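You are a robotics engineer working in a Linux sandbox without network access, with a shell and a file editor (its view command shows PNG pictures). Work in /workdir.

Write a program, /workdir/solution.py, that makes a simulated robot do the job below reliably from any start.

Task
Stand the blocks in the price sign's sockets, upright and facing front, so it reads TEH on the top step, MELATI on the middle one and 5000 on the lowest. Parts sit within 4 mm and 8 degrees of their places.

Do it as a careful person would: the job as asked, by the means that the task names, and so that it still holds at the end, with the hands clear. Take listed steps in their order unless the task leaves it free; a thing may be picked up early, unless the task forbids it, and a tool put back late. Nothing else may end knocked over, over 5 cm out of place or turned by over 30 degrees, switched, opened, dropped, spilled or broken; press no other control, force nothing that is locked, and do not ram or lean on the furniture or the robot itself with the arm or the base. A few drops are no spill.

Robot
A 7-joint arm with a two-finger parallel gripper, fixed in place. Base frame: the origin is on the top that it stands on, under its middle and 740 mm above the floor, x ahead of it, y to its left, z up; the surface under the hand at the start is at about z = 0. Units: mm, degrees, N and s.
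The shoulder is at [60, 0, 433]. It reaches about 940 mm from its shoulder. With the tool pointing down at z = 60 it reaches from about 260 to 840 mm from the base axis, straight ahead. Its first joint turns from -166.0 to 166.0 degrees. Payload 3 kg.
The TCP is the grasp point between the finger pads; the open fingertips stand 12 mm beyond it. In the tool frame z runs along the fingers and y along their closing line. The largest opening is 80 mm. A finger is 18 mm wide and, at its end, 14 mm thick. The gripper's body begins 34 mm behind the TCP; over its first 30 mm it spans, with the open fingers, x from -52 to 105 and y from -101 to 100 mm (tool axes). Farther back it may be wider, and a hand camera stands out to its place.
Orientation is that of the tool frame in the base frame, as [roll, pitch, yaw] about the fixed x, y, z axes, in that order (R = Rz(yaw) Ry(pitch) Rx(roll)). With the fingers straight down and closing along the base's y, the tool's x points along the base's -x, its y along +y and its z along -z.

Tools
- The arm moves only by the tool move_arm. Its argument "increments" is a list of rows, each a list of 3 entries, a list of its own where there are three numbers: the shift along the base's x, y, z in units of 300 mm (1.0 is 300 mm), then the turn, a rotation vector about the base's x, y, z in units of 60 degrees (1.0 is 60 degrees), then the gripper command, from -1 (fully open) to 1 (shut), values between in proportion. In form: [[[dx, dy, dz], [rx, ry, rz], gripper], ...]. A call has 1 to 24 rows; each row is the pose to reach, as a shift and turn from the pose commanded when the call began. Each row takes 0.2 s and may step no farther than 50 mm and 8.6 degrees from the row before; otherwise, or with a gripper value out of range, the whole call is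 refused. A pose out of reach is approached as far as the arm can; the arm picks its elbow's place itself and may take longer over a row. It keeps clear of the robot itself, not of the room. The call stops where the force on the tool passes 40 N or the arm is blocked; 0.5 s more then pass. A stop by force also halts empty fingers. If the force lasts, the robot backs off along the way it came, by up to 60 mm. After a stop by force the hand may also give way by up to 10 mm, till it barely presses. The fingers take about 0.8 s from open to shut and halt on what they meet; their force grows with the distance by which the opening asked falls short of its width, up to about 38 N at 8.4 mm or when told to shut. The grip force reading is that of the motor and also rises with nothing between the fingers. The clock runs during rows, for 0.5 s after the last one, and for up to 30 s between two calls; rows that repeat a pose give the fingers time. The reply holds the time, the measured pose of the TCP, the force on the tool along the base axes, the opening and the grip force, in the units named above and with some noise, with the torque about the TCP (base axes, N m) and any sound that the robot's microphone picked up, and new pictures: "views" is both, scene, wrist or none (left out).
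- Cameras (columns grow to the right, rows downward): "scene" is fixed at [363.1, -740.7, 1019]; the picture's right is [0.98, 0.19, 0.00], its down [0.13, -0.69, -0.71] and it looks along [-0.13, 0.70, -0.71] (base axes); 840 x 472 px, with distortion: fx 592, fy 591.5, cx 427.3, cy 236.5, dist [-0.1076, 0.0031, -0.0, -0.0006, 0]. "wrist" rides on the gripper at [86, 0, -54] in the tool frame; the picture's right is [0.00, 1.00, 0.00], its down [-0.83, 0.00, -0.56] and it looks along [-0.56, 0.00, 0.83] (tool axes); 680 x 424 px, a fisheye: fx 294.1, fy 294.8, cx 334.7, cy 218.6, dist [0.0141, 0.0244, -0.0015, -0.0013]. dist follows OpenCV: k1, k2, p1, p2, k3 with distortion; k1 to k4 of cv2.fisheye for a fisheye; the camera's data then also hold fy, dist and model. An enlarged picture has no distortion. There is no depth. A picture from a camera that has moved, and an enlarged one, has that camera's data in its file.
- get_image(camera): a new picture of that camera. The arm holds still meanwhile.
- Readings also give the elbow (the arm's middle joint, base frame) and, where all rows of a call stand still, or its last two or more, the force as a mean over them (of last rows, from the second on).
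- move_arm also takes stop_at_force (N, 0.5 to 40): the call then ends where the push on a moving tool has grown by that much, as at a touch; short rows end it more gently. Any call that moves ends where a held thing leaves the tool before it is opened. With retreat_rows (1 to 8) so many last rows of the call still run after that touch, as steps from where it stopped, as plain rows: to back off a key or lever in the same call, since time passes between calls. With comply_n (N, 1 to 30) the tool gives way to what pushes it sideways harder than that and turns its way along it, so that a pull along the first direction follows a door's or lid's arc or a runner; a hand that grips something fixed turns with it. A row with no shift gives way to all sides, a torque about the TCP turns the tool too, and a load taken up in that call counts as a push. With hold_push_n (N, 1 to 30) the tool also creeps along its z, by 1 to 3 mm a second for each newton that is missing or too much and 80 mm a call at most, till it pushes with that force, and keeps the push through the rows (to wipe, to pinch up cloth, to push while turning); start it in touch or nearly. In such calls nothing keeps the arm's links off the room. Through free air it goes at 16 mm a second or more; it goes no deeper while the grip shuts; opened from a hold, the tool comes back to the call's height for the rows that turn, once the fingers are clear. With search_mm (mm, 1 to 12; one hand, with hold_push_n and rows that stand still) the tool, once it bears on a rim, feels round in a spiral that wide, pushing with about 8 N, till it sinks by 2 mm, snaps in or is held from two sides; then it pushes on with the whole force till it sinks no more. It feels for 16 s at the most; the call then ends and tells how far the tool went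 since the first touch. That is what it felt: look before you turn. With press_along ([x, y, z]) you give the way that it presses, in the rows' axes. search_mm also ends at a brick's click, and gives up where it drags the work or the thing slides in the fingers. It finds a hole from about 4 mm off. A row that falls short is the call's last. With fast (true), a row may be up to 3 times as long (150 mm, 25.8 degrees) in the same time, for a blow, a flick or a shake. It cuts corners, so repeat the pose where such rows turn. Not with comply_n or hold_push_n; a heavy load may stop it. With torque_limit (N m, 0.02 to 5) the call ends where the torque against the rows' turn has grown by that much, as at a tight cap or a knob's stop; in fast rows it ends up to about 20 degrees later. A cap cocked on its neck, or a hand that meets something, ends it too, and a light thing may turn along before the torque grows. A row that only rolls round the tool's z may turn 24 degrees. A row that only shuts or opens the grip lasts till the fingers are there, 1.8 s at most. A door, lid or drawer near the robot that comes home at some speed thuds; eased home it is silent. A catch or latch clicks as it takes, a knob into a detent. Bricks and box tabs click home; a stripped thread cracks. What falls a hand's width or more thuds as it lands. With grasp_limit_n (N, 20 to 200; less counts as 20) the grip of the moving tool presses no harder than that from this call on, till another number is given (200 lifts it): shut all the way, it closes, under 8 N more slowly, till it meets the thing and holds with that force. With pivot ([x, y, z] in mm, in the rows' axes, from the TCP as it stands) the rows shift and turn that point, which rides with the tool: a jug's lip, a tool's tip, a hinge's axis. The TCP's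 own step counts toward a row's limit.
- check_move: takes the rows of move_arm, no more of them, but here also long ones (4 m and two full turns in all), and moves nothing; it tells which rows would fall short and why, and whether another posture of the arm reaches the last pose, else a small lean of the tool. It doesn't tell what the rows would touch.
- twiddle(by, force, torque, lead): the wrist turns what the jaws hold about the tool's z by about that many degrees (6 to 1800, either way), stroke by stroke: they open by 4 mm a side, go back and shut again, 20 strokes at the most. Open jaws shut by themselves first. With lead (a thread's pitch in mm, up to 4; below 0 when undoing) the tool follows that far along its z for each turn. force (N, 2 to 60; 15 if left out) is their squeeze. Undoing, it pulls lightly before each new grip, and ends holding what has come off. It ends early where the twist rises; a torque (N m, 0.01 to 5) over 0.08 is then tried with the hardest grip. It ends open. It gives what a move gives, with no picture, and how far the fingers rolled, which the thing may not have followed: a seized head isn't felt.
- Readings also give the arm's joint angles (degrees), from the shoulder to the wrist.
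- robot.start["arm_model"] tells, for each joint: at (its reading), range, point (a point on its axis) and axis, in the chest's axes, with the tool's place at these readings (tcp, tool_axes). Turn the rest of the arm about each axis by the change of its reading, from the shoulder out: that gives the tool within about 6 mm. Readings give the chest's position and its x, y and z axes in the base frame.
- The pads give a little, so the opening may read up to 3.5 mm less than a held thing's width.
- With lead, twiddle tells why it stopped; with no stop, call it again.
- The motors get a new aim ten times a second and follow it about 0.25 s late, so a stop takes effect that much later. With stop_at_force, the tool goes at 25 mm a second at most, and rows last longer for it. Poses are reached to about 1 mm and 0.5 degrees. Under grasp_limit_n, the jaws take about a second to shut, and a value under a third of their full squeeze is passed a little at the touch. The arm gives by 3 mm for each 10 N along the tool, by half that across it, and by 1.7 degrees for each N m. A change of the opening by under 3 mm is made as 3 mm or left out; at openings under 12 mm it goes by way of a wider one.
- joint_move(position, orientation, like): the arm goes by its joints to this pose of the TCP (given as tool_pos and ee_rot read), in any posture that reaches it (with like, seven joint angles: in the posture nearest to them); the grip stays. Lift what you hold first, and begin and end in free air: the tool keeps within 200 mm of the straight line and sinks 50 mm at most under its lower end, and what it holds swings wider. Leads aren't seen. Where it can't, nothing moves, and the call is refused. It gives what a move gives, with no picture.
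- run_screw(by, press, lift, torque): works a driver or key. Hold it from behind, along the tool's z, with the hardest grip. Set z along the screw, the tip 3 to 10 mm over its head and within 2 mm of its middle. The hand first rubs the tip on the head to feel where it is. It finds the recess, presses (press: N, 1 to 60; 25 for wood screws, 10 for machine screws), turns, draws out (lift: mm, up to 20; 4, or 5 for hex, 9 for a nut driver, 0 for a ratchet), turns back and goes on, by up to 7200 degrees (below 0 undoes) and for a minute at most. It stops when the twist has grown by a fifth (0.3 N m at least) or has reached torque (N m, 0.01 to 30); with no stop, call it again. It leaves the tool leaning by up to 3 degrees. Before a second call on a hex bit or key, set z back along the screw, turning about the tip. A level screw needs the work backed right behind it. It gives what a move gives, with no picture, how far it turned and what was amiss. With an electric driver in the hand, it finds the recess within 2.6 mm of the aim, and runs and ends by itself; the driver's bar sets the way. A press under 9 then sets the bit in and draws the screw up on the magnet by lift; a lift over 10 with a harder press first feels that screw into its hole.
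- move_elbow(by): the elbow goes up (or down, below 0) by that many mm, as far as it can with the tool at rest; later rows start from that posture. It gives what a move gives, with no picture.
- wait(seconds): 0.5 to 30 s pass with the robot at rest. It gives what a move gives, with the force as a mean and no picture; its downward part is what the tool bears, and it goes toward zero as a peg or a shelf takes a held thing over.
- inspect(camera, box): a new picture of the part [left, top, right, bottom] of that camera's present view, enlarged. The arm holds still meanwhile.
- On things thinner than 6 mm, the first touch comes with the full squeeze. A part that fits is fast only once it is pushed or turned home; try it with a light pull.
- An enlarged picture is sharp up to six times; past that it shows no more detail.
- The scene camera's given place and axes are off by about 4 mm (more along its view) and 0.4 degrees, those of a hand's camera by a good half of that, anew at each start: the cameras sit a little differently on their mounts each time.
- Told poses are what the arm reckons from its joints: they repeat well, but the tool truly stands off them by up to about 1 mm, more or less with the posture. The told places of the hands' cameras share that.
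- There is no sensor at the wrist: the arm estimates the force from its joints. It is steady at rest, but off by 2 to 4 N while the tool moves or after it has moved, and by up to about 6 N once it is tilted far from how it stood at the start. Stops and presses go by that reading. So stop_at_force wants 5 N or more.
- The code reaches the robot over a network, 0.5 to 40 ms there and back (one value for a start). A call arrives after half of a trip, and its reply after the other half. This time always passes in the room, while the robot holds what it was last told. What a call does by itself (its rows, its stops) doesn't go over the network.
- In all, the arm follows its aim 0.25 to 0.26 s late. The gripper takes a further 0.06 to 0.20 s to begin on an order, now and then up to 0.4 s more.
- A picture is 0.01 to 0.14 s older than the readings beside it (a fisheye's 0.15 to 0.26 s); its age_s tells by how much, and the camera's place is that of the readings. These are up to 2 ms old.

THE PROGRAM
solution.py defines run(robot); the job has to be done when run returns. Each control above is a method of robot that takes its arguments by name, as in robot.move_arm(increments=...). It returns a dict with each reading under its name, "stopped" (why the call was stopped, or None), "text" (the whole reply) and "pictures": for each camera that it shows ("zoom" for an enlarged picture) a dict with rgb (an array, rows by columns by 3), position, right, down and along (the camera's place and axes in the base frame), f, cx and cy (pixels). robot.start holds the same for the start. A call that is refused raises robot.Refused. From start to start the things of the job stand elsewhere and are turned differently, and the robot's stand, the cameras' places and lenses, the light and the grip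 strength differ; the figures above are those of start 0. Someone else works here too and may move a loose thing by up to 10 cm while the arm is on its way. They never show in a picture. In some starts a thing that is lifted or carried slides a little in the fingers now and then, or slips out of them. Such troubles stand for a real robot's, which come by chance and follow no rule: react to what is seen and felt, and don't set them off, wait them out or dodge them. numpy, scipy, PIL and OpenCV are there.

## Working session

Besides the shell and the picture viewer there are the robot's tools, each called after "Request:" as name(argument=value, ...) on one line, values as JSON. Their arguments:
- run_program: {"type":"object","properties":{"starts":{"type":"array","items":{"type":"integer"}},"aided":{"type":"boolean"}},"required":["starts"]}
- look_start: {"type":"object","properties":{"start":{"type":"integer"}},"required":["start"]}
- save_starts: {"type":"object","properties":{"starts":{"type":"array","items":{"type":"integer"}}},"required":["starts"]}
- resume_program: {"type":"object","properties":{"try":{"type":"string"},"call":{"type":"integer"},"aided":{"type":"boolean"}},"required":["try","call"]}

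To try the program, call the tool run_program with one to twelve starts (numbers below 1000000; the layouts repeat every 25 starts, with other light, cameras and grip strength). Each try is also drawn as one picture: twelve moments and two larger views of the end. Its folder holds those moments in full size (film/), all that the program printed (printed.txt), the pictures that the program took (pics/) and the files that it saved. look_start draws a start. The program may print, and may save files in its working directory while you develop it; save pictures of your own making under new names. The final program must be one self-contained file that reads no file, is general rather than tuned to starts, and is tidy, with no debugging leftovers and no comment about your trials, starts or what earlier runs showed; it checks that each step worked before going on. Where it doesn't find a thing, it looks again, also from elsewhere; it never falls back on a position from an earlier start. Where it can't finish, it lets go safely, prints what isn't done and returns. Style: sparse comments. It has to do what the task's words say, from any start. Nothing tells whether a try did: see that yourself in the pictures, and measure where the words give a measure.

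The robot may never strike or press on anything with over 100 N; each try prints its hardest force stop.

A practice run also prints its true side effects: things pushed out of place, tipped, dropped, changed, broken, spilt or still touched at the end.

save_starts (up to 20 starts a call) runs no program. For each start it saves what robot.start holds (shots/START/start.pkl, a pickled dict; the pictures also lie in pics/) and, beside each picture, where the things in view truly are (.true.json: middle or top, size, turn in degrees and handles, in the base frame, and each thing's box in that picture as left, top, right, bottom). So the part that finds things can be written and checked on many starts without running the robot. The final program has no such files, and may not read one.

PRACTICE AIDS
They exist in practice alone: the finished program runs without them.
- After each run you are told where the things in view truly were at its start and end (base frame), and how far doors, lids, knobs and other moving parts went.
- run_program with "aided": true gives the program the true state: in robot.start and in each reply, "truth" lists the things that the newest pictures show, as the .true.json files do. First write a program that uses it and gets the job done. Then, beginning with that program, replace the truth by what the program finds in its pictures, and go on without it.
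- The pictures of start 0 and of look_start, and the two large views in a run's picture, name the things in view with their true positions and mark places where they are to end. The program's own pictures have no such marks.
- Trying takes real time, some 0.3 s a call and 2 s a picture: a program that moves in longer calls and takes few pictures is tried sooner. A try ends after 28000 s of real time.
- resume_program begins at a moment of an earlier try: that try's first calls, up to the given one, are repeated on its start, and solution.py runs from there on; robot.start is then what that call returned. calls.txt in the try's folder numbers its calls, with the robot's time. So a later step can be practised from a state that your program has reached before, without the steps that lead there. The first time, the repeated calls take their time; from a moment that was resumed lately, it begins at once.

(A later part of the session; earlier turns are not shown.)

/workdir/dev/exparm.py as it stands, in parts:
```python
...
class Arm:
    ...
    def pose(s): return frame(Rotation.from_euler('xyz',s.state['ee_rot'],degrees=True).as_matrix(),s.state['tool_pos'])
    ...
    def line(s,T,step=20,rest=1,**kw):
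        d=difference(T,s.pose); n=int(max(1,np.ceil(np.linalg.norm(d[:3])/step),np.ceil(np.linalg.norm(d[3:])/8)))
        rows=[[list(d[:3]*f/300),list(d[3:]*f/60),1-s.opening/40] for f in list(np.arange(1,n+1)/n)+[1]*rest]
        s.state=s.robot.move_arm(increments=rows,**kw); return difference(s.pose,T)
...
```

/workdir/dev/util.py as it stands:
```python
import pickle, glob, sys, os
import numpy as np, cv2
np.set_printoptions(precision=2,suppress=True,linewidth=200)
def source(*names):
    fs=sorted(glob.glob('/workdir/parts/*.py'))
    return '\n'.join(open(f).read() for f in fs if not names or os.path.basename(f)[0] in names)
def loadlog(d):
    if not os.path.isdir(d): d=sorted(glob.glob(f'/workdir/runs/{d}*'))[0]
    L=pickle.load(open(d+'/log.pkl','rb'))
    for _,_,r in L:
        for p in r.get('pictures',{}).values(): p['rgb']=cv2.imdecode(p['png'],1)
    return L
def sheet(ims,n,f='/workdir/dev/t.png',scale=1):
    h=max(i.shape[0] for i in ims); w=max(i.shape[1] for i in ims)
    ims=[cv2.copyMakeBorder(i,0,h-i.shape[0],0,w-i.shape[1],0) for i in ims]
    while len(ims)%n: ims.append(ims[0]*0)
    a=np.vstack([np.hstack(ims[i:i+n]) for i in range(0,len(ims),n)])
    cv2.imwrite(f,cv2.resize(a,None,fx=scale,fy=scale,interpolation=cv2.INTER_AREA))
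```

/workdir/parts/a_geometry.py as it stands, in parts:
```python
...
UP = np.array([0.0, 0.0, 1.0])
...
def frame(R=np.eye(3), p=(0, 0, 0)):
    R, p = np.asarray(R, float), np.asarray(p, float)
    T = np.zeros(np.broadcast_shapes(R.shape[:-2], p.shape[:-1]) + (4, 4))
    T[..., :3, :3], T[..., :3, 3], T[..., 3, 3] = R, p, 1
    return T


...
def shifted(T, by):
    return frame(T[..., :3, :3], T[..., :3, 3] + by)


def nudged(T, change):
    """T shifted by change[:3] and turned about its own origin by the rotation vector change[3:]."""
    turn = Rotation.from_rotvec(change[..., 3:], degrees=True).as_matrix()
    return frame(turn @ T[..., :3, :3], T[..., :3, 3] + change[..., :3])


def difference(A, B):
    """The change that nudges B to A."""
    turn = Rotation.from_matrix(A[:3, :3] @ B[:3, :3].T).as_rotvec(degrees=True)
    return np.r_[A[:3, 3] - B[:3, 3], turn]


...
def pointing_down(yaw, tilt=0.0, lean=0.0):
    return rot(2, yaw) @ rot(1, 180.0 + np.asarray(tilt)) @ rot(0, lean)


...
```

Request:
resume_program(try="runs/007_start0", call=43)

```text
start 0: the program ran to its end; ended at 188 s after 62 calls; force stops 1, the hardest at 40 N; side effects: sign block9 is still touched; picture: runs/012_start0/film.png
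truly, at the start (base frame, mm): stepped sign stand middle [315.0, 190.0, 45.0], turned -90.0 degrees; letter block middle [251.0, -78.0, 31.0], turned -87.0 degrees; letter block middle [244.0, 452.0, 31.0], turned -94.0 degrees; letter block middle [333.0, -16.0, 31.0], turned -87.0 degrees; letter block middle [333.0, 503.0, 31.0], turned -94.0 degrees; letter block middle [341.0, -190.0, 31.0], turned -87.0 degrees; letter block middle [252.0, 568.0, 31.0], turned -94.0 degrees; letter block middle [253.0, -136.0, 31.0], turned -87.0 degrees; letter block middle [324.0, 388.0, 31.0], turned -94.0 degrees; letter block middle [336.0, -74.0, 31.0], turned -87.0 degrees; number block middle [337.0, 561.0, 31.0], turned -94.0 degrees; number block middle [248.0, 510.0, 31.0], turned -94.0 degrees; number block middle [256.0, -194.0, 31.0], turned -87.0 degrees; number block middle [329.0, 446.0, 31.0], turned -94.0 degrees; teal letter tray middle [291.0, 478.0, 7.0], turned -94.0 degrees; green t-shirt middle [267.0, 753.0, 37.0], its own corners (two of the hem, then the upper outer ends) [[257.0, 669.0, 2.0], [239.0, 759.0, 2.0], [368.0, 769.0, 1.0], [192.0, 695.0, 1.0]], the middle of its top edge [336.0, 840.0, 7.0], 17% lying open
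truly, at the end (base frame, mm): stepped sign stand middle [314.0, 188.0, 45.0], turned -90.0 degrees; letter block middle [251.0, -78.0, 31.0], turned -87.0 degrees; letter block middle [244.0, 452.0, 31.0], turned -94.0 degrees; letter block middle [333.0, -16.0, 31.0], turned -87.0 degrees; letter block middle [333.0, 503.0, 31.0], turned -94.0 degrees; letter block middle [341.0, -190.0, 31.0], turned -87.0 degrees; letter block middle [253.0, -136.0, 31.0], turned -87.0 degrees; letter block middle [336.0, -74.0, 31.0], turned -87.0 degrees; number block middle [255.0, 244.0, 42.0], turned -90.0 degrees; number block middle [248.0, 510.0, 31.0], turned -94.0 degrees; number block middle [256.0, -194.0, 31.0], turned -87.0 degrees; number block middle [329.0, 446.0, 31.0], turned -94.0 degrees; teal letter tray middle [291.0, 478.0, 7.0], turned -94.0 degrees; blue letter tray middle [297.0, -105.0, 7.0], turned -87.0 degrees
long as the tool got
   [54] move_arm t=173.4 STOPPED: stopped in row 2: it sank and bears again, or is held from two sides; the commanded pose is now the measured one []
    search [-1.8 -2.6 -2.8 -0.1 -0.7  0.3] [-1.0, -0.7, -2.4] stopped in row 2: it sank and bears again, or is held from two sides; the commanded pose is now the measured one 5.599999999999994
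t: 173.4
tool_pos: [255.2, 244.4, 56.2]
ee_rot: [-179.3, -0.1, -89.7]
wrist_force: [-1.0, -0.7, -2.4]
mean force: [-0.44, -1.73, 6.61]
wrist_torque: [0.22, 0.05, -0.08]
grip_width: 16.0
grasp_force: 38.0
joint angles: [54.1, 32.5, -2.8, 161.9, -3.4, -14.8, -35.3]
elbow: [204.0, 191.9, 654.9]
joints allow a turn about the tool's z of: [230.0, -240.0]
the tool went since the first touch: [-5.1, -2.8, -11.9]
chest position: [0.2, -0.1, 433.0]
chest axes: [[1.0, 0.0, 0.0], [0.0, 1.0, 0.0], [0.0, 0.0, 1.0]]
stopped in row 2: it sank and bears again, or is held from two sides; the commanded pose is 
   [57] move_arm t=176.8 STOPPED: stopped in row 5: the force on the tool changed by as much as was asked; the commanded pose now lies on the row's line, as far along as the tool got []
[2.5, 2.5, 0] pre [ 0.3 -0.1] -> [ 2.2  3.   9.3 -0.  -0.  -0.1] [-0.9, -0.3, -0.2] stopped in row 5: the force on the tool changed by as much as was asked; the commanded pose now lies on the row's line, as far along as the tool got
   [58] move_arm t=183.9 STOPPED: stopped in row 2: the force on the tool passed its limit at 40 N (the readings are from after the stop); the commanded pose is now the measured one []
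    search [-0.6 -1.1 -2.1 -0.7  0.5 -0.1] [0.2, -0.3, 0.3] stopped in row 2: the force on the tool passed its limit at 40 N (the readings are from after the stop); the commanded pose is now the measured one 7.099999999999994
t: 183.9
tool_pos: [256.4, 245.9, 56.9]
ee_rot: [179.5, -0.7, -90.1]
wrist_force: [0.2, -0.3, 0.3]
mean force: [0.18, -0.5, 6.47]
wrist_torque: [0.16, 0.07, 0.03]
grip_width: 16.0
grasp_force: 38.3
joint angles: [52.3, 31.8, -1.8, 161.3, -4.3, -12.3, -35.0]
elbow: [207.0, 185.9, 658.0]
joints allow a turn about the tool's z of: [240.0, -250.0]
the tool went since the first touch: [-3.1, -4.3, -11.0]
chest position: [0.2, -0.1, 433.0]
chest axes: [[1.0, 0.0, 0.0], [0.0, 1.0, 0.0], [0.0, 0.0, 1.0]]
stops so far: 1, the hardest at 40 N
stopped in row 2: the force on the tool passed its limit at 4
[-3, -3, 0] pre [ 0.7 -0.4] -> [-2.1 -2.5 -1.5 -0.  -0.4  0. ] [3.2, 0.4, 0.1] None
real 288 s, cpu 0 s
```

```bash
cd /workdir && cat runs/012_start0/printed.txt
```

```text
[-0.2 -0.2 18.5  0.  -0.1  0.2]
   [3] move_arm t=52.0 STOPPED: stopped in row 7: the force on the tool changed by as much as was asked; the commanded pose now lies on the row's line, as far along as the tool got []
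[0, 0, 0] pre [-0.3 -0.2] -> [ 0.2  0.3 -0.2 -0.   0.  -0.3] [0.5, -0.5, -0.7] stopped in row 7: the force on the tool changed by as much as was asked; the commanded pose now lies on the row's line, as far along as the tool got
   [6] move_arm t=55.4 STOPPED: stopped in row 5: the force on the tool changed by as much as was asked; the commanded pose now lies on the row's line, as far along as the tool got []
[1, 0, 0] pre [0.2 0.6] -> [ 0.5 -0.2  8.4 -0.   0.   0.2] [0.7, -0.2, -1.3] stopped in row 5: the force on the tool changed by as much as was asked; the commanded pose now lies on the row's line, as far along as the tool got
   [7] move_arm t=62.6 STOPPED: stopped in row 2: it sank and bears again, or is held from two sides; the commanded pose is now the measured one []
    search [-0.7  -1.6  -0.3   1.1  -0.6  -0.31] [-0.2, -0.3, -1.8] stopped in row 2: it sank and bears again, or is held from two sides; the commanded pose is now the measured one 7.200000000000003
t: 62.6
tool_pos: [256.3, 245.4, 58.7]
ee_rot: [-179.4, 1.1, -90.3]
wrist_force: [-0.2, -0.3, -1.8]
mean force: [-0.91, -0.76, 5.99]
wrist_torque: [0.1, 0.1, 0.12]
grip_width: 16.0
grasp_force: 37.9
joint angles: [51.3, 32.2, -0.6, 162.3, -1.9, -15.8, -37.0]
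elbow: [210.1, 186.0, 655.8]
joints allow a turn about the tool's z of: [230.0, -240.0]
the tool went since the first touch: [-1.2, -1.5, 0.4]
chest position: [0.2, -0.1, 433.0]
chest axes: [[1.0, 0.0, 0.0], [0.0, 1.0, 0.0], [0.0, 0.0, 1.0]]
stopped in row 2: it sank and bears again, or is held from two sides; the commanded pose is now the
   [10] move_arm t=66.0 STOPPED: stopped in row 6: the force on the tool changed by as much as was asked; the commanded pose now lies on the row's line, as far along as the tool got []
[1.5, 0, 0] pre [ 0.  -0.1] -> [1.4 0.  8.6 0.1 0.1 0.1] [-1.9, -2.0, 1.8] stopped in row 6: the force on the tool changed by as much as was asked; the commanded pose now lies on the row's line, as far along as the tool got
   [11] move_arm t=68.8 STOPPED: stopped in row 2: it sank and bears again, or is held from two sides; the commanded pose is now the measured one []
    search [-0.2 -0.5 -0.7  0.2 -0.5  0.2] [1.2, -0.9, -1.5] stopped in row 2: it sank and bears again, or is held from two sides; the commanded pose is now the measured one 2.799999999999997
t: 68.8
tool_pos: [256.8, 246.5, 58.3]
ee_rot: [-179.5, 0.2, -89.8]
wrist_force: [1.2, -0.9, -1.5]
mean force: [-0.95, -1.7, 5.95]
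wrist_torque: [0.15, 0.16, 0.05]
grip_width: 16.0
grasp_force: 37.8
joint angles: [52.5, 32.0, -1.2, 161.8, -1.7, -14.2, -37.1]
elbow: [205.9, 187.0, 656.9]
joints allow a turn about the tool's z of: [230.0, -250.0]
the tool went since the first touch: [-1.2, -0.5, -9.0]
chest position: [0.2, -0.1, 433.0]
chest axes: [[1.0, 0.0, 0.0], [0.0, 1.0, 0.0], [0.0, 0.0, 1.0]]
stopped in row 2: it sank and bears again, or is held from two sides; the commanded pose is now th
   [14] move_arm t=72.2 STOPPED: stopped in row 6: the force on the tool changed by as much as was asked; the commanded pose now lies on the row's line, as far along as the tool got []
[2, 0, 0] pre [-0.1  0.2] -> [1.4 0.8 8.5 0.1 0.3 0.2] [-2.0, -1.8, 0.2] stopped in row 6: the force on the tool changed by as much as was asked; the commanded pose now lies on the row's line, as far along as the tool got
   [15] move_arm t=75.4 STOPPED: stopped in row 2: it sank and bears again, or is held from two sides; the commanded pose is now the measured one []
    search [ 0.3  0.2 -0.7  0.3 -0.3 -1. ] [-0.5, 0.2, 0.1] stopped in row 2: it sank and bears again, or is held from two sides; the commanded pose is now the measured one 3.200000000000003
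t: 75.4
tool_pos: [257.3, 247.2, 58.3]
ee_rot: [-179.7, 0.3, -91.0]
wrist_force: [-0.5, 0.2, 0.1]
mean force: [-1.96, -1.74, 5.77]
wrist_torque: [-0.01, -0.06, -0.1]
grip_width: 16.0
grasp_force: 37.5
joint angles: [52.0, 32.0, -0.9, 161.7, -1.6, -14.2, -36.2]
elbow: [206.8, 185.9, 657.0]
joints allow a turn about the tool's z of: [230.0, -250.0]
the tool went since the first touch: [-1.2, -0.6, -9.2]
chest position: [0.2, -0.1, 433.0]
chest axes: [[1.0, 0.0, 0.0], [0.0, 1.0, 0.0], [0.0, 0.0, 1.0]]
stopped in row 2: it sank and bears again, or is held from two sides; the commanded pose is now 
   [18] move_arm t=78.9 STOPPED: stopped in row 6: the force on the tool changed by as much as was asked; the commanded pose now lies on the row's line, as far along as the tool got []
[-1.5, 0, 0] pre [ 0.6 -0.3] -> [-0.7  0.3  7.8  0.3 -0.2 -0.1] [1.4, -1.5, -1.5] stopped in row 6: the force on the tool changed by as much as was asked; the commanded pose now lies on the row's line, as far along as the tool got
    search [-1.3  -2.7  -1.1   0.29  1.1   1.5 ] [-3.0, 1.1, 6.8] None 18.299999999999997
t: 97.2
tool_pos: [255.7, 244.3, 57.9]
ee_rot: [178.9, 0.3, -88.5]
wrist_force: [-3.0, 1.1, 6.8]
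mean force: [0.92, -0.7, 6.62]
wrist_torque: [-0.01, 0.26, -0.06]
grip_width: 16.0
grasp_force: 37.7
joint angles: [49.5, 31.8, -0.1, 161.8, -4.6, -13.0, -37.7]
elbow: [214.2, 179.7, 658.1]
joints allow a turn about the tool's z of: [240.0, -240.0]
the tool went since the first touch: [-0.5, -2.9, -0.4]
chest position: [0.2, -0.1, 433.0]
chest axes: [[1.0, 0.0, 0.0001], [0.0, 1.0, 0.0001], [-0.0001, -0.0001, 1.0]]
   [22] move_arm t=100.4 STOPPED: stopped in row 5: the force on the tool changed by as much as was asked; the commanded pose now lies on the row's line, as far along as the tool got []
[-2, 0, 0] pre [ 0.6 -0.4] -> [-1.8  0.4 11.2  0.3 -0.   0. ] [1.4, -1.1, 0.0] stopped in row 5: the force on the tool changed by as much as was asked; the commanded pose now lies on the row's line, as far along as the tool got
   [23] move_arm t=105.7 STOPPED: stopped in row 2: it sank and bears again, or is held from two sides; the commanded pose is now the measured one []
    search [-1.8 -2.8 -1.  -0.4 -0.8  0.3] [-0.8, 1.1, -1.8] stopped in row 2: it sank and bears again, or is held from two sides; the commanded pose is now the measured one 5.299999999999997
t: 105.7
tool_pos: [255.2, 244.2, 58.0]
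ee_rot: [-179.2, -0.4, -89.7]
wrist_force: [-0.8, 1.1, -1.8]
mean force: [0.0, -1.43, 5.39]
wrist_torque: [0.03, -0.02, -0.04]
grip_width: 16.0
grasp_force: 37.7
joint angles: [54.3, 32.0, -2.5, 162.1, -1.8, -14.2, -36.4]
elbow: [202.1, 191.2, 657.0]
joints allow a turn about the tool's z of: [230.0, -250.0]
the tool went since the first touch: [-0.1, -3.4, -11.7]
chest position: [0.2, -0.1, 433.0]
chest axes: [[1.0, 0.0, 0.0], [0.0, 1.0, 0.0], [0.0, 0.0, 1.0]]
stopped in row 2: it sank and bears again, or is held from two sides; the commanded pose is no
   [26] move_arm t=109.0 STOPPED: stopped in row 5: the force on the tool changed by as much as was asked; the commanded pose now lies on the row's line, as far along as the tool got []
[-2.5, 0, 0] pre [0.2 0.1] -> [-2.5  0.3 10.4  0.4 -0.1 -0.2] [0.1, -0.5, -0.6] stopped in row 5: the force on the tool changed by as much as was asked; the commanded pose now lies on the row's line, as far along as the tool got
   [27] move_arm t=114.0 STOPPED: stopped in row 2: it sank and bears again, or is held from two sides; the commanded pose is now the measured one []
    search [-2.2 -2.4 -1.6 -0.4 -0.   0. ] [0.8, -0.2, -1.3] stopped in row 2: it sank and bears again, or is held from two sides; the commanded pose is now the measured one 5.0
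t: 114.0
tool_pos: [254.8, 244.6, 57.4]
ee_rot: [-180.0, -0.4, -90.0]
wrist_force: [0.8, -0.2, -1.3]
mean force: [0.11, -1.16, 5.47]
wrist_torque: [0.17, 0.15, 0.14]
grip_width: 16.0
grasp_force: 38.0
joint angles: [52.8, 32.0, -1.6, 161.9, -2.6, -13.6, -36.1]
elbow: [204.9, 188.1, 657.0]
joints allow a turn about the tool's z of: [230.0, -250.0]
the tool went since the first touch: [0.1, -2.6, -11.7]
chest position: [0.2, -0.1, 433.0]
chest axes: [[1.0, 0.0, 0.0], [0.0, 1.0, 0.0], [0.0, 0.0, 1.0]]
stopped in row 2: it sank and bears again, or is held from two sides; the commanded pose is now 
   [30] move_arm t=117.3 STOPPED: stopped in row 5: the force on the tool changed by as much as was asked; the commanded pose now lies on the row's line, as far along as the tool got []
[0, 1.5, 0] pre [0.3 0. ] -> [ 0.4  1.4 10.3  0.2  0.   0. ] [-0.6, 1.0, 0.3] stopped in row 5: the force on the tool changed by as much as was asked; the commanded pose now lies on the row's line, as far along as the tool got
   [31] move_arm t=122.7 STOPPED: stopped in row 2: it sank and bears again, or is held from two sides; the commanded pose is now the measured one []
    search [-2.3 -3.2 -1.9 -0.1  0.4  0.3] [-2.2, -1.7, 3.8] stopped in row 2: it sank and bears again, or is held from two sides; the commanded pose is now the measured one 5.400000000000006
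t: 122.7
tool_pos: [254.7, 243.8, 57.1]
ee_rot: [179.6, -0.1, -89.7]
wrist_force: [-2.2, -1.7, 3.8]
mean force: [-1.47, -1.06, 6.02]
wrist_torque: [0.16, 0.05, 0.04]
grip_width: 16.0
grasp_force: 37.7
joint angles: [51.4, 32.0, -1.1, 161.9, -3.5, -13.6, -36.3]
elbow: [209.0, 185.1, 657.0]
joints allow a turn about the tool's z of: [230.0, -250.0]
the tool went since the first touch: [-2.5, -4.7, -12.0]
chest position: [0.2, -0.1, 433.0]
chest axes: [[1.0, 0.0, 0.0], [0.0, 1.0, 0.0], [0.0, 0.0, 1.0]]
stopped in row 2: it sank and bears again, or is held from two sides; the commanded pose is now
   [34] move_arm t=126.0 STOPPED: stopped in row 5: the force on the tool changed by as much as was asked; the commanded pose now lies on the row's line, as far along as the tool got []
[0, 2, 0] pre [0.3 0.5] -> [ 0.5  2.7 10.  -0.  -0.   0.3] [-1.7, -0.1, -1.1] stopped in row 5: the force on the tool changed by as much as was asked; the commanded pose now lies on the row's line, as far along as the tool got
   [35] move_arm t=134.3 STOPPED: stopped in row 2: it sank and bears again, or is held from two sides; the commanded pose is now the measured one []
    search [-1.2 -2.8 -2.4 -0.2  0.3  0.5] [0.7, -0.7, 3.1] stopped in row 2: it sank and bears again, or is held from two sides; the commanded pose is now the measured one 8.300000000000011
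t: 134.3
tool_pos: [255.8, 244.2, 56.6]
ee_rot: [179.7, -0.2, -89.5]
wrist_force: [0.7, -0.7, 3.1]
mean force: [-2.36, -0.67, 6.49]
wrist_torque: [0.24, 0.07, -0.09]
grip_width: 16.0
grasp_force: 38.1
joint angles: [51.9, 32.1, -1.5, 161.7, -3.8, -13.5, -36.3]
elbow: [207.9, 186.1, 657.1]
joints allow a turn about the tool's z of: [240.0, -250.0]
the tool went since the first touch: [-1.7, -5.5, -12.3]
chest position: [0.2, -0.1, 433.0]
chest axes: [[1.0, 0.0, 0.0], [0.0, 1.0, 0.0], [0.0, 0.0, 1.0]]
stopped in row 2: it sank and bears again, or is held from two sides; the commanded pose is now
   [38] move_arm t=137.9 STOPPED: stopped in row 6: the force on the tool changed by as much as was asked; the commanded pose now lies on the row's line, as far along as the tool got []
[0, -2, 0] pre [-0.4  0.1] -> [-0.6 -1.6  7.1  0.4 -0.1  0.1] [-1.2, -0.6, -0.3] stopped in row 6: the force on the tool changed by as much as was asked; the commanded pose now lies on the row's line, as far along as the tool got
   [39] move_arm t=141.1 STOPPED: stopped in row 2: it sank and bears again, or is held from two sides; the commanded pose is now the measured one []
    search [-1.2 -2.4 -2.5  0.2  0.2  0.6] [-2.0, -1.4, -1.1] stopped in row 2: it sank and bears again, or is held from two sides; the commanded pose is now the measured one 3.1999999999999886
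t: 141.1
tool_pos: [255.8, 244.6, 56.5]
ee_rot: [179.8, 0.2, -89.4]
wrist_force: [-2.0, -1.4, -1.1]
mean force: [-3.04, -1.8, 4.2]
wrist_torque: [0.13, -0.18, 0.07]
grip_width: 16.0
grasp_force: 38.2
joint angles: [51.6, 32.3, -1.4, 161.8, -4.1, -14.2, -36.2]
elbow: [210.1, 185.9, 655.9]
joints allow a turn about the tool's z of: [230.0, -240.0]
the tool went since the first touch: [-0.8, -0.9, -9.5]
chest position: [0.2, -0.1, 433.0]
chest axes: [[1.0, 0.0, 0.0], [0.0, 1.0, 0.0], [0.0, 0.0, 1.0]]
stopped in row 2: it sank and bears again, or is held from two sides; the commanded pose is now t
[0, -3, 0] pre [-0.1 -0.1] -> [-1.2 -3.2 -1.9 -0.1 -0.   0. ] [-2.8, 1.3, 3.1] None
   [45] move_arm t=148.3 STOPPED: stopped in row 6: the force on the tool changed by as much as was asked; the commanded pose now lies on the row's line, as far along as the tool got []
[0, 0, 3] pre [ 0.5 -0.3] -> [ 0.4 -0.3  8.8  0.1 -0.1  2.8] [-0.3, 0.3, -0.7] stopped in row 6: the force on the tool changed by as much as was asked; the commanded pose now lies on the row's line, as far along as the tool got
   [46] move_arm t=152.4 STOPPED: stopped in row 2: it sank and bears again, or is held from two sides; the commanded pose is now the measured one []
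    search [-1.6  -2.2  -2.6   0.3  -0.19  2.3 ] [0.2, 0.4, -0.6] stopped in row 2: it sank and bears again, or is held from two sides; the commanded pose is now the measured one 4.099999999999994
t: 152.4
tool_pos: [255.4, 244.8, 56.4]
ee_rot: [-179.8, 0.3, -87.7]
wrist_force: [0.2, 0.4, -0.6]
mean force: [-0.57, -1.83, 5.51]
wrist_torque: [-0.03, -0.04, 0.09]
grip_width: 16.0
grasp_force: 38.1
joint angles: [52.5, 32.5, -2.1, 161.8, -4.7, -14.7, -37.0]
elbow: [208.1, 187.9, 655.0]
joints allow a turn about the tool's z of: [230.0, -240.0]
the tool went since the first touch: [-1.8, -1.7, -11.0]
chest position: [0.2, -0.1, 433.0]
chest axes: [[1.0, 0.0, 0.0], [0.0, 1.0, 0.0], [0.0, 0.0, 1.0]]
stopped in row 2: it sank and bears again, or is held from two sides; the commanded pose is no
   [49] move_arm t=155.7 STOPPED: stopped in row 5: the force on the tool changed by as much as was asked; the commanded pose now lies on the row's line, as far along as the tool got []
[0, 0, 6] pre [ 0.  -0.5] -> [-0.3   0.2   9.4   0.01 -0.2   5.8 ] [0.4, -1.1, -0.1] stopped in row 5: the force on the tool changed by as much as was asked; the commanded pose now lies on the row's line, as far along as the tool got
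   [50] move_arm t=164.4 STOPPED: stopped in row 2: it sank and bears again, or is held from two sides; the commanded pose is now the measured one []
    search [-1.8 -1.9 -2.4 -0.   0.2  2.3] [0.1, 1.0, -0.7] stopped in row 2: it sank and bears again, or is held from two sides; the commanded pose is now the measured one 8.700000000000017
t: 164.4
tool_pos: [255.2, 245.1, 56.6]
ee_rot: [179.8, 0.0, -87.7]
wrist_force: [0.1, 1.0, -0.7]
mean force: [0.65, -0.27, 6.67]
wrist_torque: [-0.11, 0.11, 0.13]
grip_width: 16.0
grasp_force: 37.8
joint angles: [52.3, 32.3, -2.0, 161.7, -5.1, -13.9, -36.8]
elbow: [208.0, 186.8, 656.2]
joints allow a turn about the tool's z of: [240.0, -240.0]
the tool went since the first touch: [-1.6, -2.3, -12.0]
chest position: [0.2, -0.1, 433.0]
chest axes: [[1.0, 0.0, 0.0], [0.0, 1.0, 0.0], [0.0, 0.0, 1.0]]
stopped in row 2: it sank and bears again, or is held from two sides; the commanded pose is now t
   [53] move_arm t=167.8 STOPPED: stopped in row 5: the force on the tool changed by as much as was asked; the commanded pose now lies on the row's line, as far along as the tool got []
[3, 0, 0] pre [ 0.  -0.3] -> [3.5 0.1 9.3 0.1 0.1 0.1] [0.7, -1.1, 1.0] stopped in row 5: the force on the tool changed by as much as was asked; the commanded pose now lies on the row's line, as far along as the tool got
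   [54] move_arm t=173.4 STOPPED: stopped in row 2: it sank and bears again, or is held from two sides; the commanded pose is now the measured one []
    search [-1.8 -2.6 -2.8 -0.1 -0.7  0.3] [-1.0, -0.7, -2.4] stopped in row 2: it sank and bears again, or is held from two sides; the commanded pose is now the measured one 5.599999999999994
t: 173.4
tool_pos: [255.2, 244.4, 56.2]
ee_rot: [-179.3, -0.1, -89.7]
wrist_force: [-1.0, -0.7, -2.4]
mean force: [-0.44, -1.73, 6.61]
wrist_torque: [0.22, 0.05, -0.08]
grip_width: 16.0
grasp_force: 38.0
joint angles: [54.1, 32.5, -2.8, 161.9, -3.4, -14.8, -35.3]
elbow: [204.0, 191.9, 654.9]
joints allow a turn about the tool's z of: [230.0, -240.0]
the tool went since the first touch: [-5.1, -2.8, -11.9]
chest position: [0.2, -0.1, 433.0]
chest axes: [[1.0, 0.0, 0.0], [0.0, 1.0, 0.0], [0.0, 0.0, 1.0]]
stopped in row 2: it sank and bears again, or is held from two sides; the commanded pose is 
   [57] move_arm t=176.8 STOPPED: stopped in row 5: the force on the tool changed by as much as was asked; the commanded pose now lies on the row's line, as far along as the tool got []
[2.5, 2.5, 0] pre [ 0.3 -0.1] -> [ 2.2  3.   9.3 -0.  -0.  -0.1] [-0.9, -0.3, -0.2] stopped in row 5: the force on the tool changed by as much as was asked; the commanded pose now lies on the row's line, as far along as the tool got
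   [58] move_arm t=183.9 STOPPED: stopped in row 2: the force on the tool passed its limit at 40 N (the readings are from after the stop); the commanded pose is now the measured one []
    search [-0.6 -1.1 -2.1 -0.7  0.5 -0.1] [0.2, -0.3, 0.3] stopped in row 2: the force on the tool passed its limit at 40 N (the readings are from after the stop); the commanded pose is now the measured one 7.099999999999994
t: 183.9
tool_pos: [256.4, 245.9, 56.9]
ee_rot: [179.5, -0.7, -90.1]
wrist_force: [0.2, -0.3, 0.3]
mean force: [0.18, -0.5, 6.47]
wrist_torque: [0.16, 0.07, 0.03]
grip_width: 16.0
grasp_force: 38.3
joint angles: [52.3, 31.8, -1.8, 161.3, -4.3, -12.3, -35.0]
elbow: [207.0, 185.9, 658.0]
joints allow a turn about the tool's z of: [240.0, -250.0]
the tool went since the first touch: [-3.1, -4.3, -11.0]
chest position: [0.2, -0.1, 433.0]
chest axes: [[1.0, 0.0, 0.0], [0.0, 1.0, 0.0], [0.0, 0.0, 1.0]]
stops so far: 1, the hardest at 40 N
stopped in row 2: the force on the tool passed its limit at 4
[-3, -3, 0] pre [ 0.7 -0.4] -> [-2.1 -2.5 -1.5 -0.  -0.4  0. ] [3.2, 0.4, 0.1] None
real 288 s, cpu 0 s
```

```bash
cd /workdir && cat > dev/exp6.py <<'EOF'
def run(robot):
    a=Arm.__new__(Arm); a.robot=robot; a.state=robot.start; a.opening=0
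    T0=frame(pointing_down(90),[257,247,59])
    for kw in (dict(stop_at_force=14,comply_n=3),dict(stop_at_force=22)):
      for off in ([0,0,0],[1.2,0,0],[-1.2,0,0],[2,0,0],[-2,0,0],[0,1.2,0],[0,-2,0],[1.5,1.5,0],[0,0,3],[0,0,0]):
        T=nudged(T0,np.array([off[0],off[1],0,0,0,off[2]],float))
        a.line(shifted(a.pose,(76-a.pose[2,3])*UP)); e=a.line(shifted(T,15*UP)); t=a.state['t']
        a.line(shifted(T,-1*UP),step=3,rest=0,**kw)
        print('R',off,'pre',e[:2],'->',difference(a.pose,T0),a.state['wrist_force'],bool(a.state['stopped']),'%.1f'%(a.state['t']-t))
EOF
cat parts/a_geometry.py parts/b_kinematics.py dev/exparm.py dev/exp6.py dev/log.py > solution.py
```

```text
(no output)
```

Request:
resume_program(try="runs/007_start0", call=43)

```text
start 0: the program ran to its end; ended at 117 s after 60 calls; force stops 0; side effects: sign block9 is still touched; picture: runs/013_start0/film.png
truly, at the start (base frame, mm): stepped sign stand middle [315.0, 190.0, 45.0], turned -90.0 degrees; letter block middle [251.0, -78.0, 31.0], turned -87.0 degrees; letter block middle [244.0, 452.0, 31.0], turned -94.0 degrees; letter block middle [333.0, -16.0, 31.0], turned -87.0 degrees; letter block middle [333.0, 503.0, 31.0], turned -94.0 degrees; letter block middle [341.0, -190.0, 31.0], turned -87.0 degrees; letter block middle [252.0, 568.0, 31.0], turned -94.0 degrees; letter block middle [253.0, -136.0, 31.0], turned -87.0 degrees; letter block middle [324.0, 388.0, 31.0], turned -94.0 degrees; letter block middle [336.0, -74.0, 31.0], turned -87.0 degrees; number block middle [337.0, 561.0, 31.0], turned -94.0 degrees; number block middle [248.0, 510.0, 31.0], turned -94.0 degrees; number block middle [256.0, -194.0, 31.0], turned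 -87.0 degrees; number block middle [329.0, 446.0, 31.0], turned -94.0 degrees; teal letter tray middle [291.0, 478.0, 7.0], turned -94.0 degrees; green t-shirt middle [267.0, 753.0, 37.0], its own corners (two of the hem, then the upper outer ends) [[257.0, 669.0, 2.0], [239.0, 759.0, 2.0], [368.0, 769.0, 1.0], [192.0, 695.0, 1.0]], the middle of its top edge [336.0, 840.0, 7.0], 17% lying open
truly, at the end (base frame, mm): stepped sign stand middle [315.0, 190.0, 45.0], turned -90.0 degrees; letter block middle [251.0, -78.0, 31.0], turned -87.0 degrees; letter block middle [244.0, 452.0, 31.0], turned -94.0 degrees; letter block middle [333.0, -16.0, 31.0], turned -87.0 degrees; letter block middle [333.0, 503.0, 31.0], turned -94.0 degrees; letter block middle [341.0, -190.0, 31.0], turned -87.0 degrees; letter block middle [253.0, -136.0, 31.0], turned -87.0 degrees; letter block middle [336.0, -74.0, 31.0], turned -87.0 degrees; number block middle [257.0, 247.0, 41.0], turned -90.0 degrees; number block middle [248.0, 510.0, 31.0], turned -94.0 degrees; number block middle [256.0, -194.0, 31.0], turned -87.0 degrees; number block middle [329.0, 446.0, 31.0], turned -94.0 degrees; teal letter tray middle [291.0, 478.0, 7.0], turned -94.0 degrees; blue letter tray middle [297.0, -105.0, 7.0], turned -87.0 degrees
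0, 1.2, 0] pre [0.  0.3] -> [-0.5  0.9  9.1 -0.1 -0.1 -0.1] [0.7, -1.3, -0.3] True 1.5
   [21] move_arm t=72.0 STOPPED: stopped in row 6: the force on the tool changed by as much as was asked; the commanded pose now lies on the row's line, as far along as the tool got []
R [0, -2, 0] pre [0.  0.4] -> [-0.8 -1.1 -0.6  0.5  0.1  0.6] [-0.2, -0.3, -0.9] True 2.0
   [24] move_arm t=74.9 STOPPED: stopped in row 3: the force on the tool changed by as much as was asked; the commanded pose now lies on the row's line, as far along as the tool got []
R [1.5, 1.5, 0] pre [-0.5 -0.4] -> [ 2.   1.4 11.5 -0.   0.1  0.1] [-1.3, 1.5, 0.9] True 1.1
   [27] move_arm t=78.2 STOPPED: stopped in row 5: the force on the tool changed by as much as was asked; the commanded pose now lies on the row's line, as far along as the tool got []
R [0, 0, 3] pre [0.4 0.4] -> [-1.2   0.3   8.3  -0.29 -0.21  3.1 ] [-0.7, -0.8, 0.3] True 1.5
R [0, 0, 0] pre [0.3 0.5] -> [-0.8 -0.3 -0.5 -0.2 -0.   0.1] [0.0, 0.7, -0.8] False 1.7
R [0, 0, 0] pre [0.5 0.3] -> [-0.5 -0.3 -0.7 -0.1 -0.2  0.1] [0.3, -0.3, -1.8] False 1.7
R [1.2, 0, 0] pre [0.9 0.5] -> [ 0.3 -0.8 -0.6 -0.   0.3  0.1] [-3.3, 0.9, 1.9] False 1.7
R [-1.2, 0, 0] pre [0.2 0. ] -> [-0.9  0.2 -0.8  0.1 -0.3 -0. ] [-0.3, -1.7, 1.3] False 1.7
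R [2, 0, 0] pre [0.9 0.5] -> [ 0.9 -0.8 -0.6 -0.   0.3  0.1] [-3.1, -0.1, 2.1] False 1.7
R [-2, 0, 0] pre [-0.1  0.3] -> [-0.7 -0.2 -0.7 -0.  -0.3  0. ] [4.0, -0.7, 1.5] False 1.7
   [48] move_arm t=103.0 STOPPED: stopped in row 6: the force on the tool changed by as much as was asked; the commanded pose now lies on the row's line, as far along as the tool got []
R [0, 1.2, 0] pre [-0.5  0.2] -> [ 0.3  0.9  7.6 -0.  -0.1  0. ] [-0.2, 0.1, -0.7] True 1.8
R [0, -2, 0] pre [0.5 0.3] -> [-0.1 -0.8  0.   0.4  0.4  0.1] [-1.2, 3.4, -0.3] False 1.8
   [54] move_arm t=110.0 STOPPED: stopped in row 6: the force on the tool changed by as much as was asked; the commanded pose now lies on the row's line, as far along as the tool got []
R [1.5, 1.5, 0] pre [-0.3 -0.3] -> [ 0.7  0.7  8.8 -0.4 -0.1  0.1] [-0.2, -2.0, -0.9] True 1.6
   [57] move_arm t=113.7 STOPPED: stopped in row 6: the force on the tool changed by as much as was asked; the commanded pose now lies on the row's line, as far along as the tool got []
R [0, 0, 3] pre [ 0.7 -0.1] -> [-0.4  -0.1   7.8   0.2   0.01  3.2 ] [0.7, -0.2, -0.8] True 1.8
R [0, 0, 0] pre [ 0.7 -0.2] -> [ 0.2  0.2 -0.8 -0.2 -0.   0.1] [-0.7, 0.4, -0.8] False 1.7
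real 146 s, cpu 0 s
```

```bash
cd /workdir && grep '^R' runs/013_start0/printed.txt; python - <<'EOF'
import sys; sys.path.insert(0,'dev')
from util import *
L=loadlog('007')
a=L[45][2]['pictures']['zoom']['rgb'][...,::-1]; b=L[18][2]['pictures']['zoom']['rgb'][...,::-1]
f=lambda i:(255*(i/255.)**.6).astype(np.uint8)
sheet([cv2.resize(f(a[0:300,200:500]),None,fx=3,fy=3,interpolation=cv2.INTER_CUBIC),cv2.resize(f(b[370:670,100:400]),None,fx=3,fy=3,interpolation=cv2.INTER_CUBIC)],2)
EOF
```

```text
R [0, 0, 0] pre [-0.4 -0.2] -> [ 0.5  0.2 -0.2 -0.  -0.1 -0.3] [0.0, -0.9, 1.9] False 1.7
R [1.2, 0, 0] pre [0.3 0.5] -> [ 0.7 -0.6 -0.3  0.  -0.1  0.2] [-0.6, -0.8, -0.3] False 1.7
R [-1.2, 0, 0] pre [0.6 0.5] -> [-0.9 -0.4 -0.4 -0.  -0.2 -0.2] [4.3, -2.0, 1.0] False 1.7
R [2, 0, 0] pre [0.7 0.2] -> [ 2.6  0.  12.2  0.1 -0.1 -0.2] [-0.1, -0.3, 0.5] True 1.0
R [-2, 0, 0] pre [0.2 0. ] -> [-1.2  0.5 -0.4 -0.   0.1  0.2] [0.5, -0.9, 2.6] False 1.7
R [0, 1.2, 0] pre [0.  0.3] -> [-0.5  0.9  9.1 -0.1 -0.1 -0.1] [0.7, -1.3, -0.3] True 1.5
R [0, -2, 0] pre [0.  0.4] -> [-0.8 -1.1 -0.6  0.5  0.1  0.6] [-0.2, -0.3, -0.9] True 2.0
R [1.5, 1.5, 0] pre [-0.5 -0.4] -> [ 2.   1.4 11.5 -0.   0.1  0.1] [-1.3, 1.5, 0.9] True 1.1
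R [0, 0, 3] pre [0.4 0.4] -> [-1.2   0.3   8.3  -0.29 -0.21  3.1 ] [-0.7, -0.8, 0.3] True 1.5
R [0, 0, 0] pre [0.3 0.5] -> [-0.8 -0.3 -0.5 -0.2 -0.   0.1] [0.0, 0.7, -0.8] False 1.7
R [0, 0, 0] pre [0.5 0.3] -> [-0.5 -0.3 -0.7 -0.1 -0.2  0.1] [0.3, -0.3, -1.8] False 1.7
R [1.2, 0, 0] pre [0.9 0.5] -> [ 0.3 -0.8 -0.6 -0.   0.3  0.1] [-3.3, 0.9, 1.9] False 1.7
R [-1.2, 0, 0] pre [0.2 0. ] -> [-0.9  0.2 -0.8  0.1 -0.3 -0. ] [-0.3, -1.7, 1.3] False 1.7
R [2, 0, 0] pre [0.9 0.5] -> [ 0.9 -0.8 -0.6 -0.   0.3  0.1] [-3.1, -0.1, 2.1] False 1.7
R [-2, 0, 0] pre [-0.1  0.3] -> [-0.7 -0.2 -0.7 -0.  -0.3  0. ] [4.0, -0.7, 1.5] False 1.7
R [0, 1.2, 0] pre [-0.5  0.2] -> [ 0.3  0.9  7.6 -0.  -0.1  0. ] [-0.2, 0.1, -0.7] True 1.8
R [0, -2, 0] pre [0.5 0.3] -> [-0.1 -0.8  0.   0.4  0.4  0.1] [-1.2, 3.4, -0.3] False 1.8
R [1.5, 1.5, 0] pre [-0.3 -0.3] -> [ 0.7  0.7  8.8 -0.4 -0.1  0.1] [-0.2, -2.0, -0.9] True 1.6
R [0, 0, 3] pre [ 0.7 -0.1] -> [-0.4  -0.1   7.8   0.2   0.01  3.2 ] [0.7, -0.2, -0.8] True 1.8
R [0, 0, 0] pre [ 0.7 -0.2] -> [ 0.2  0.2 -0.8 -0.2 -0.   0.1] [-0.7, 0.4, -0.8] False 1.7
```

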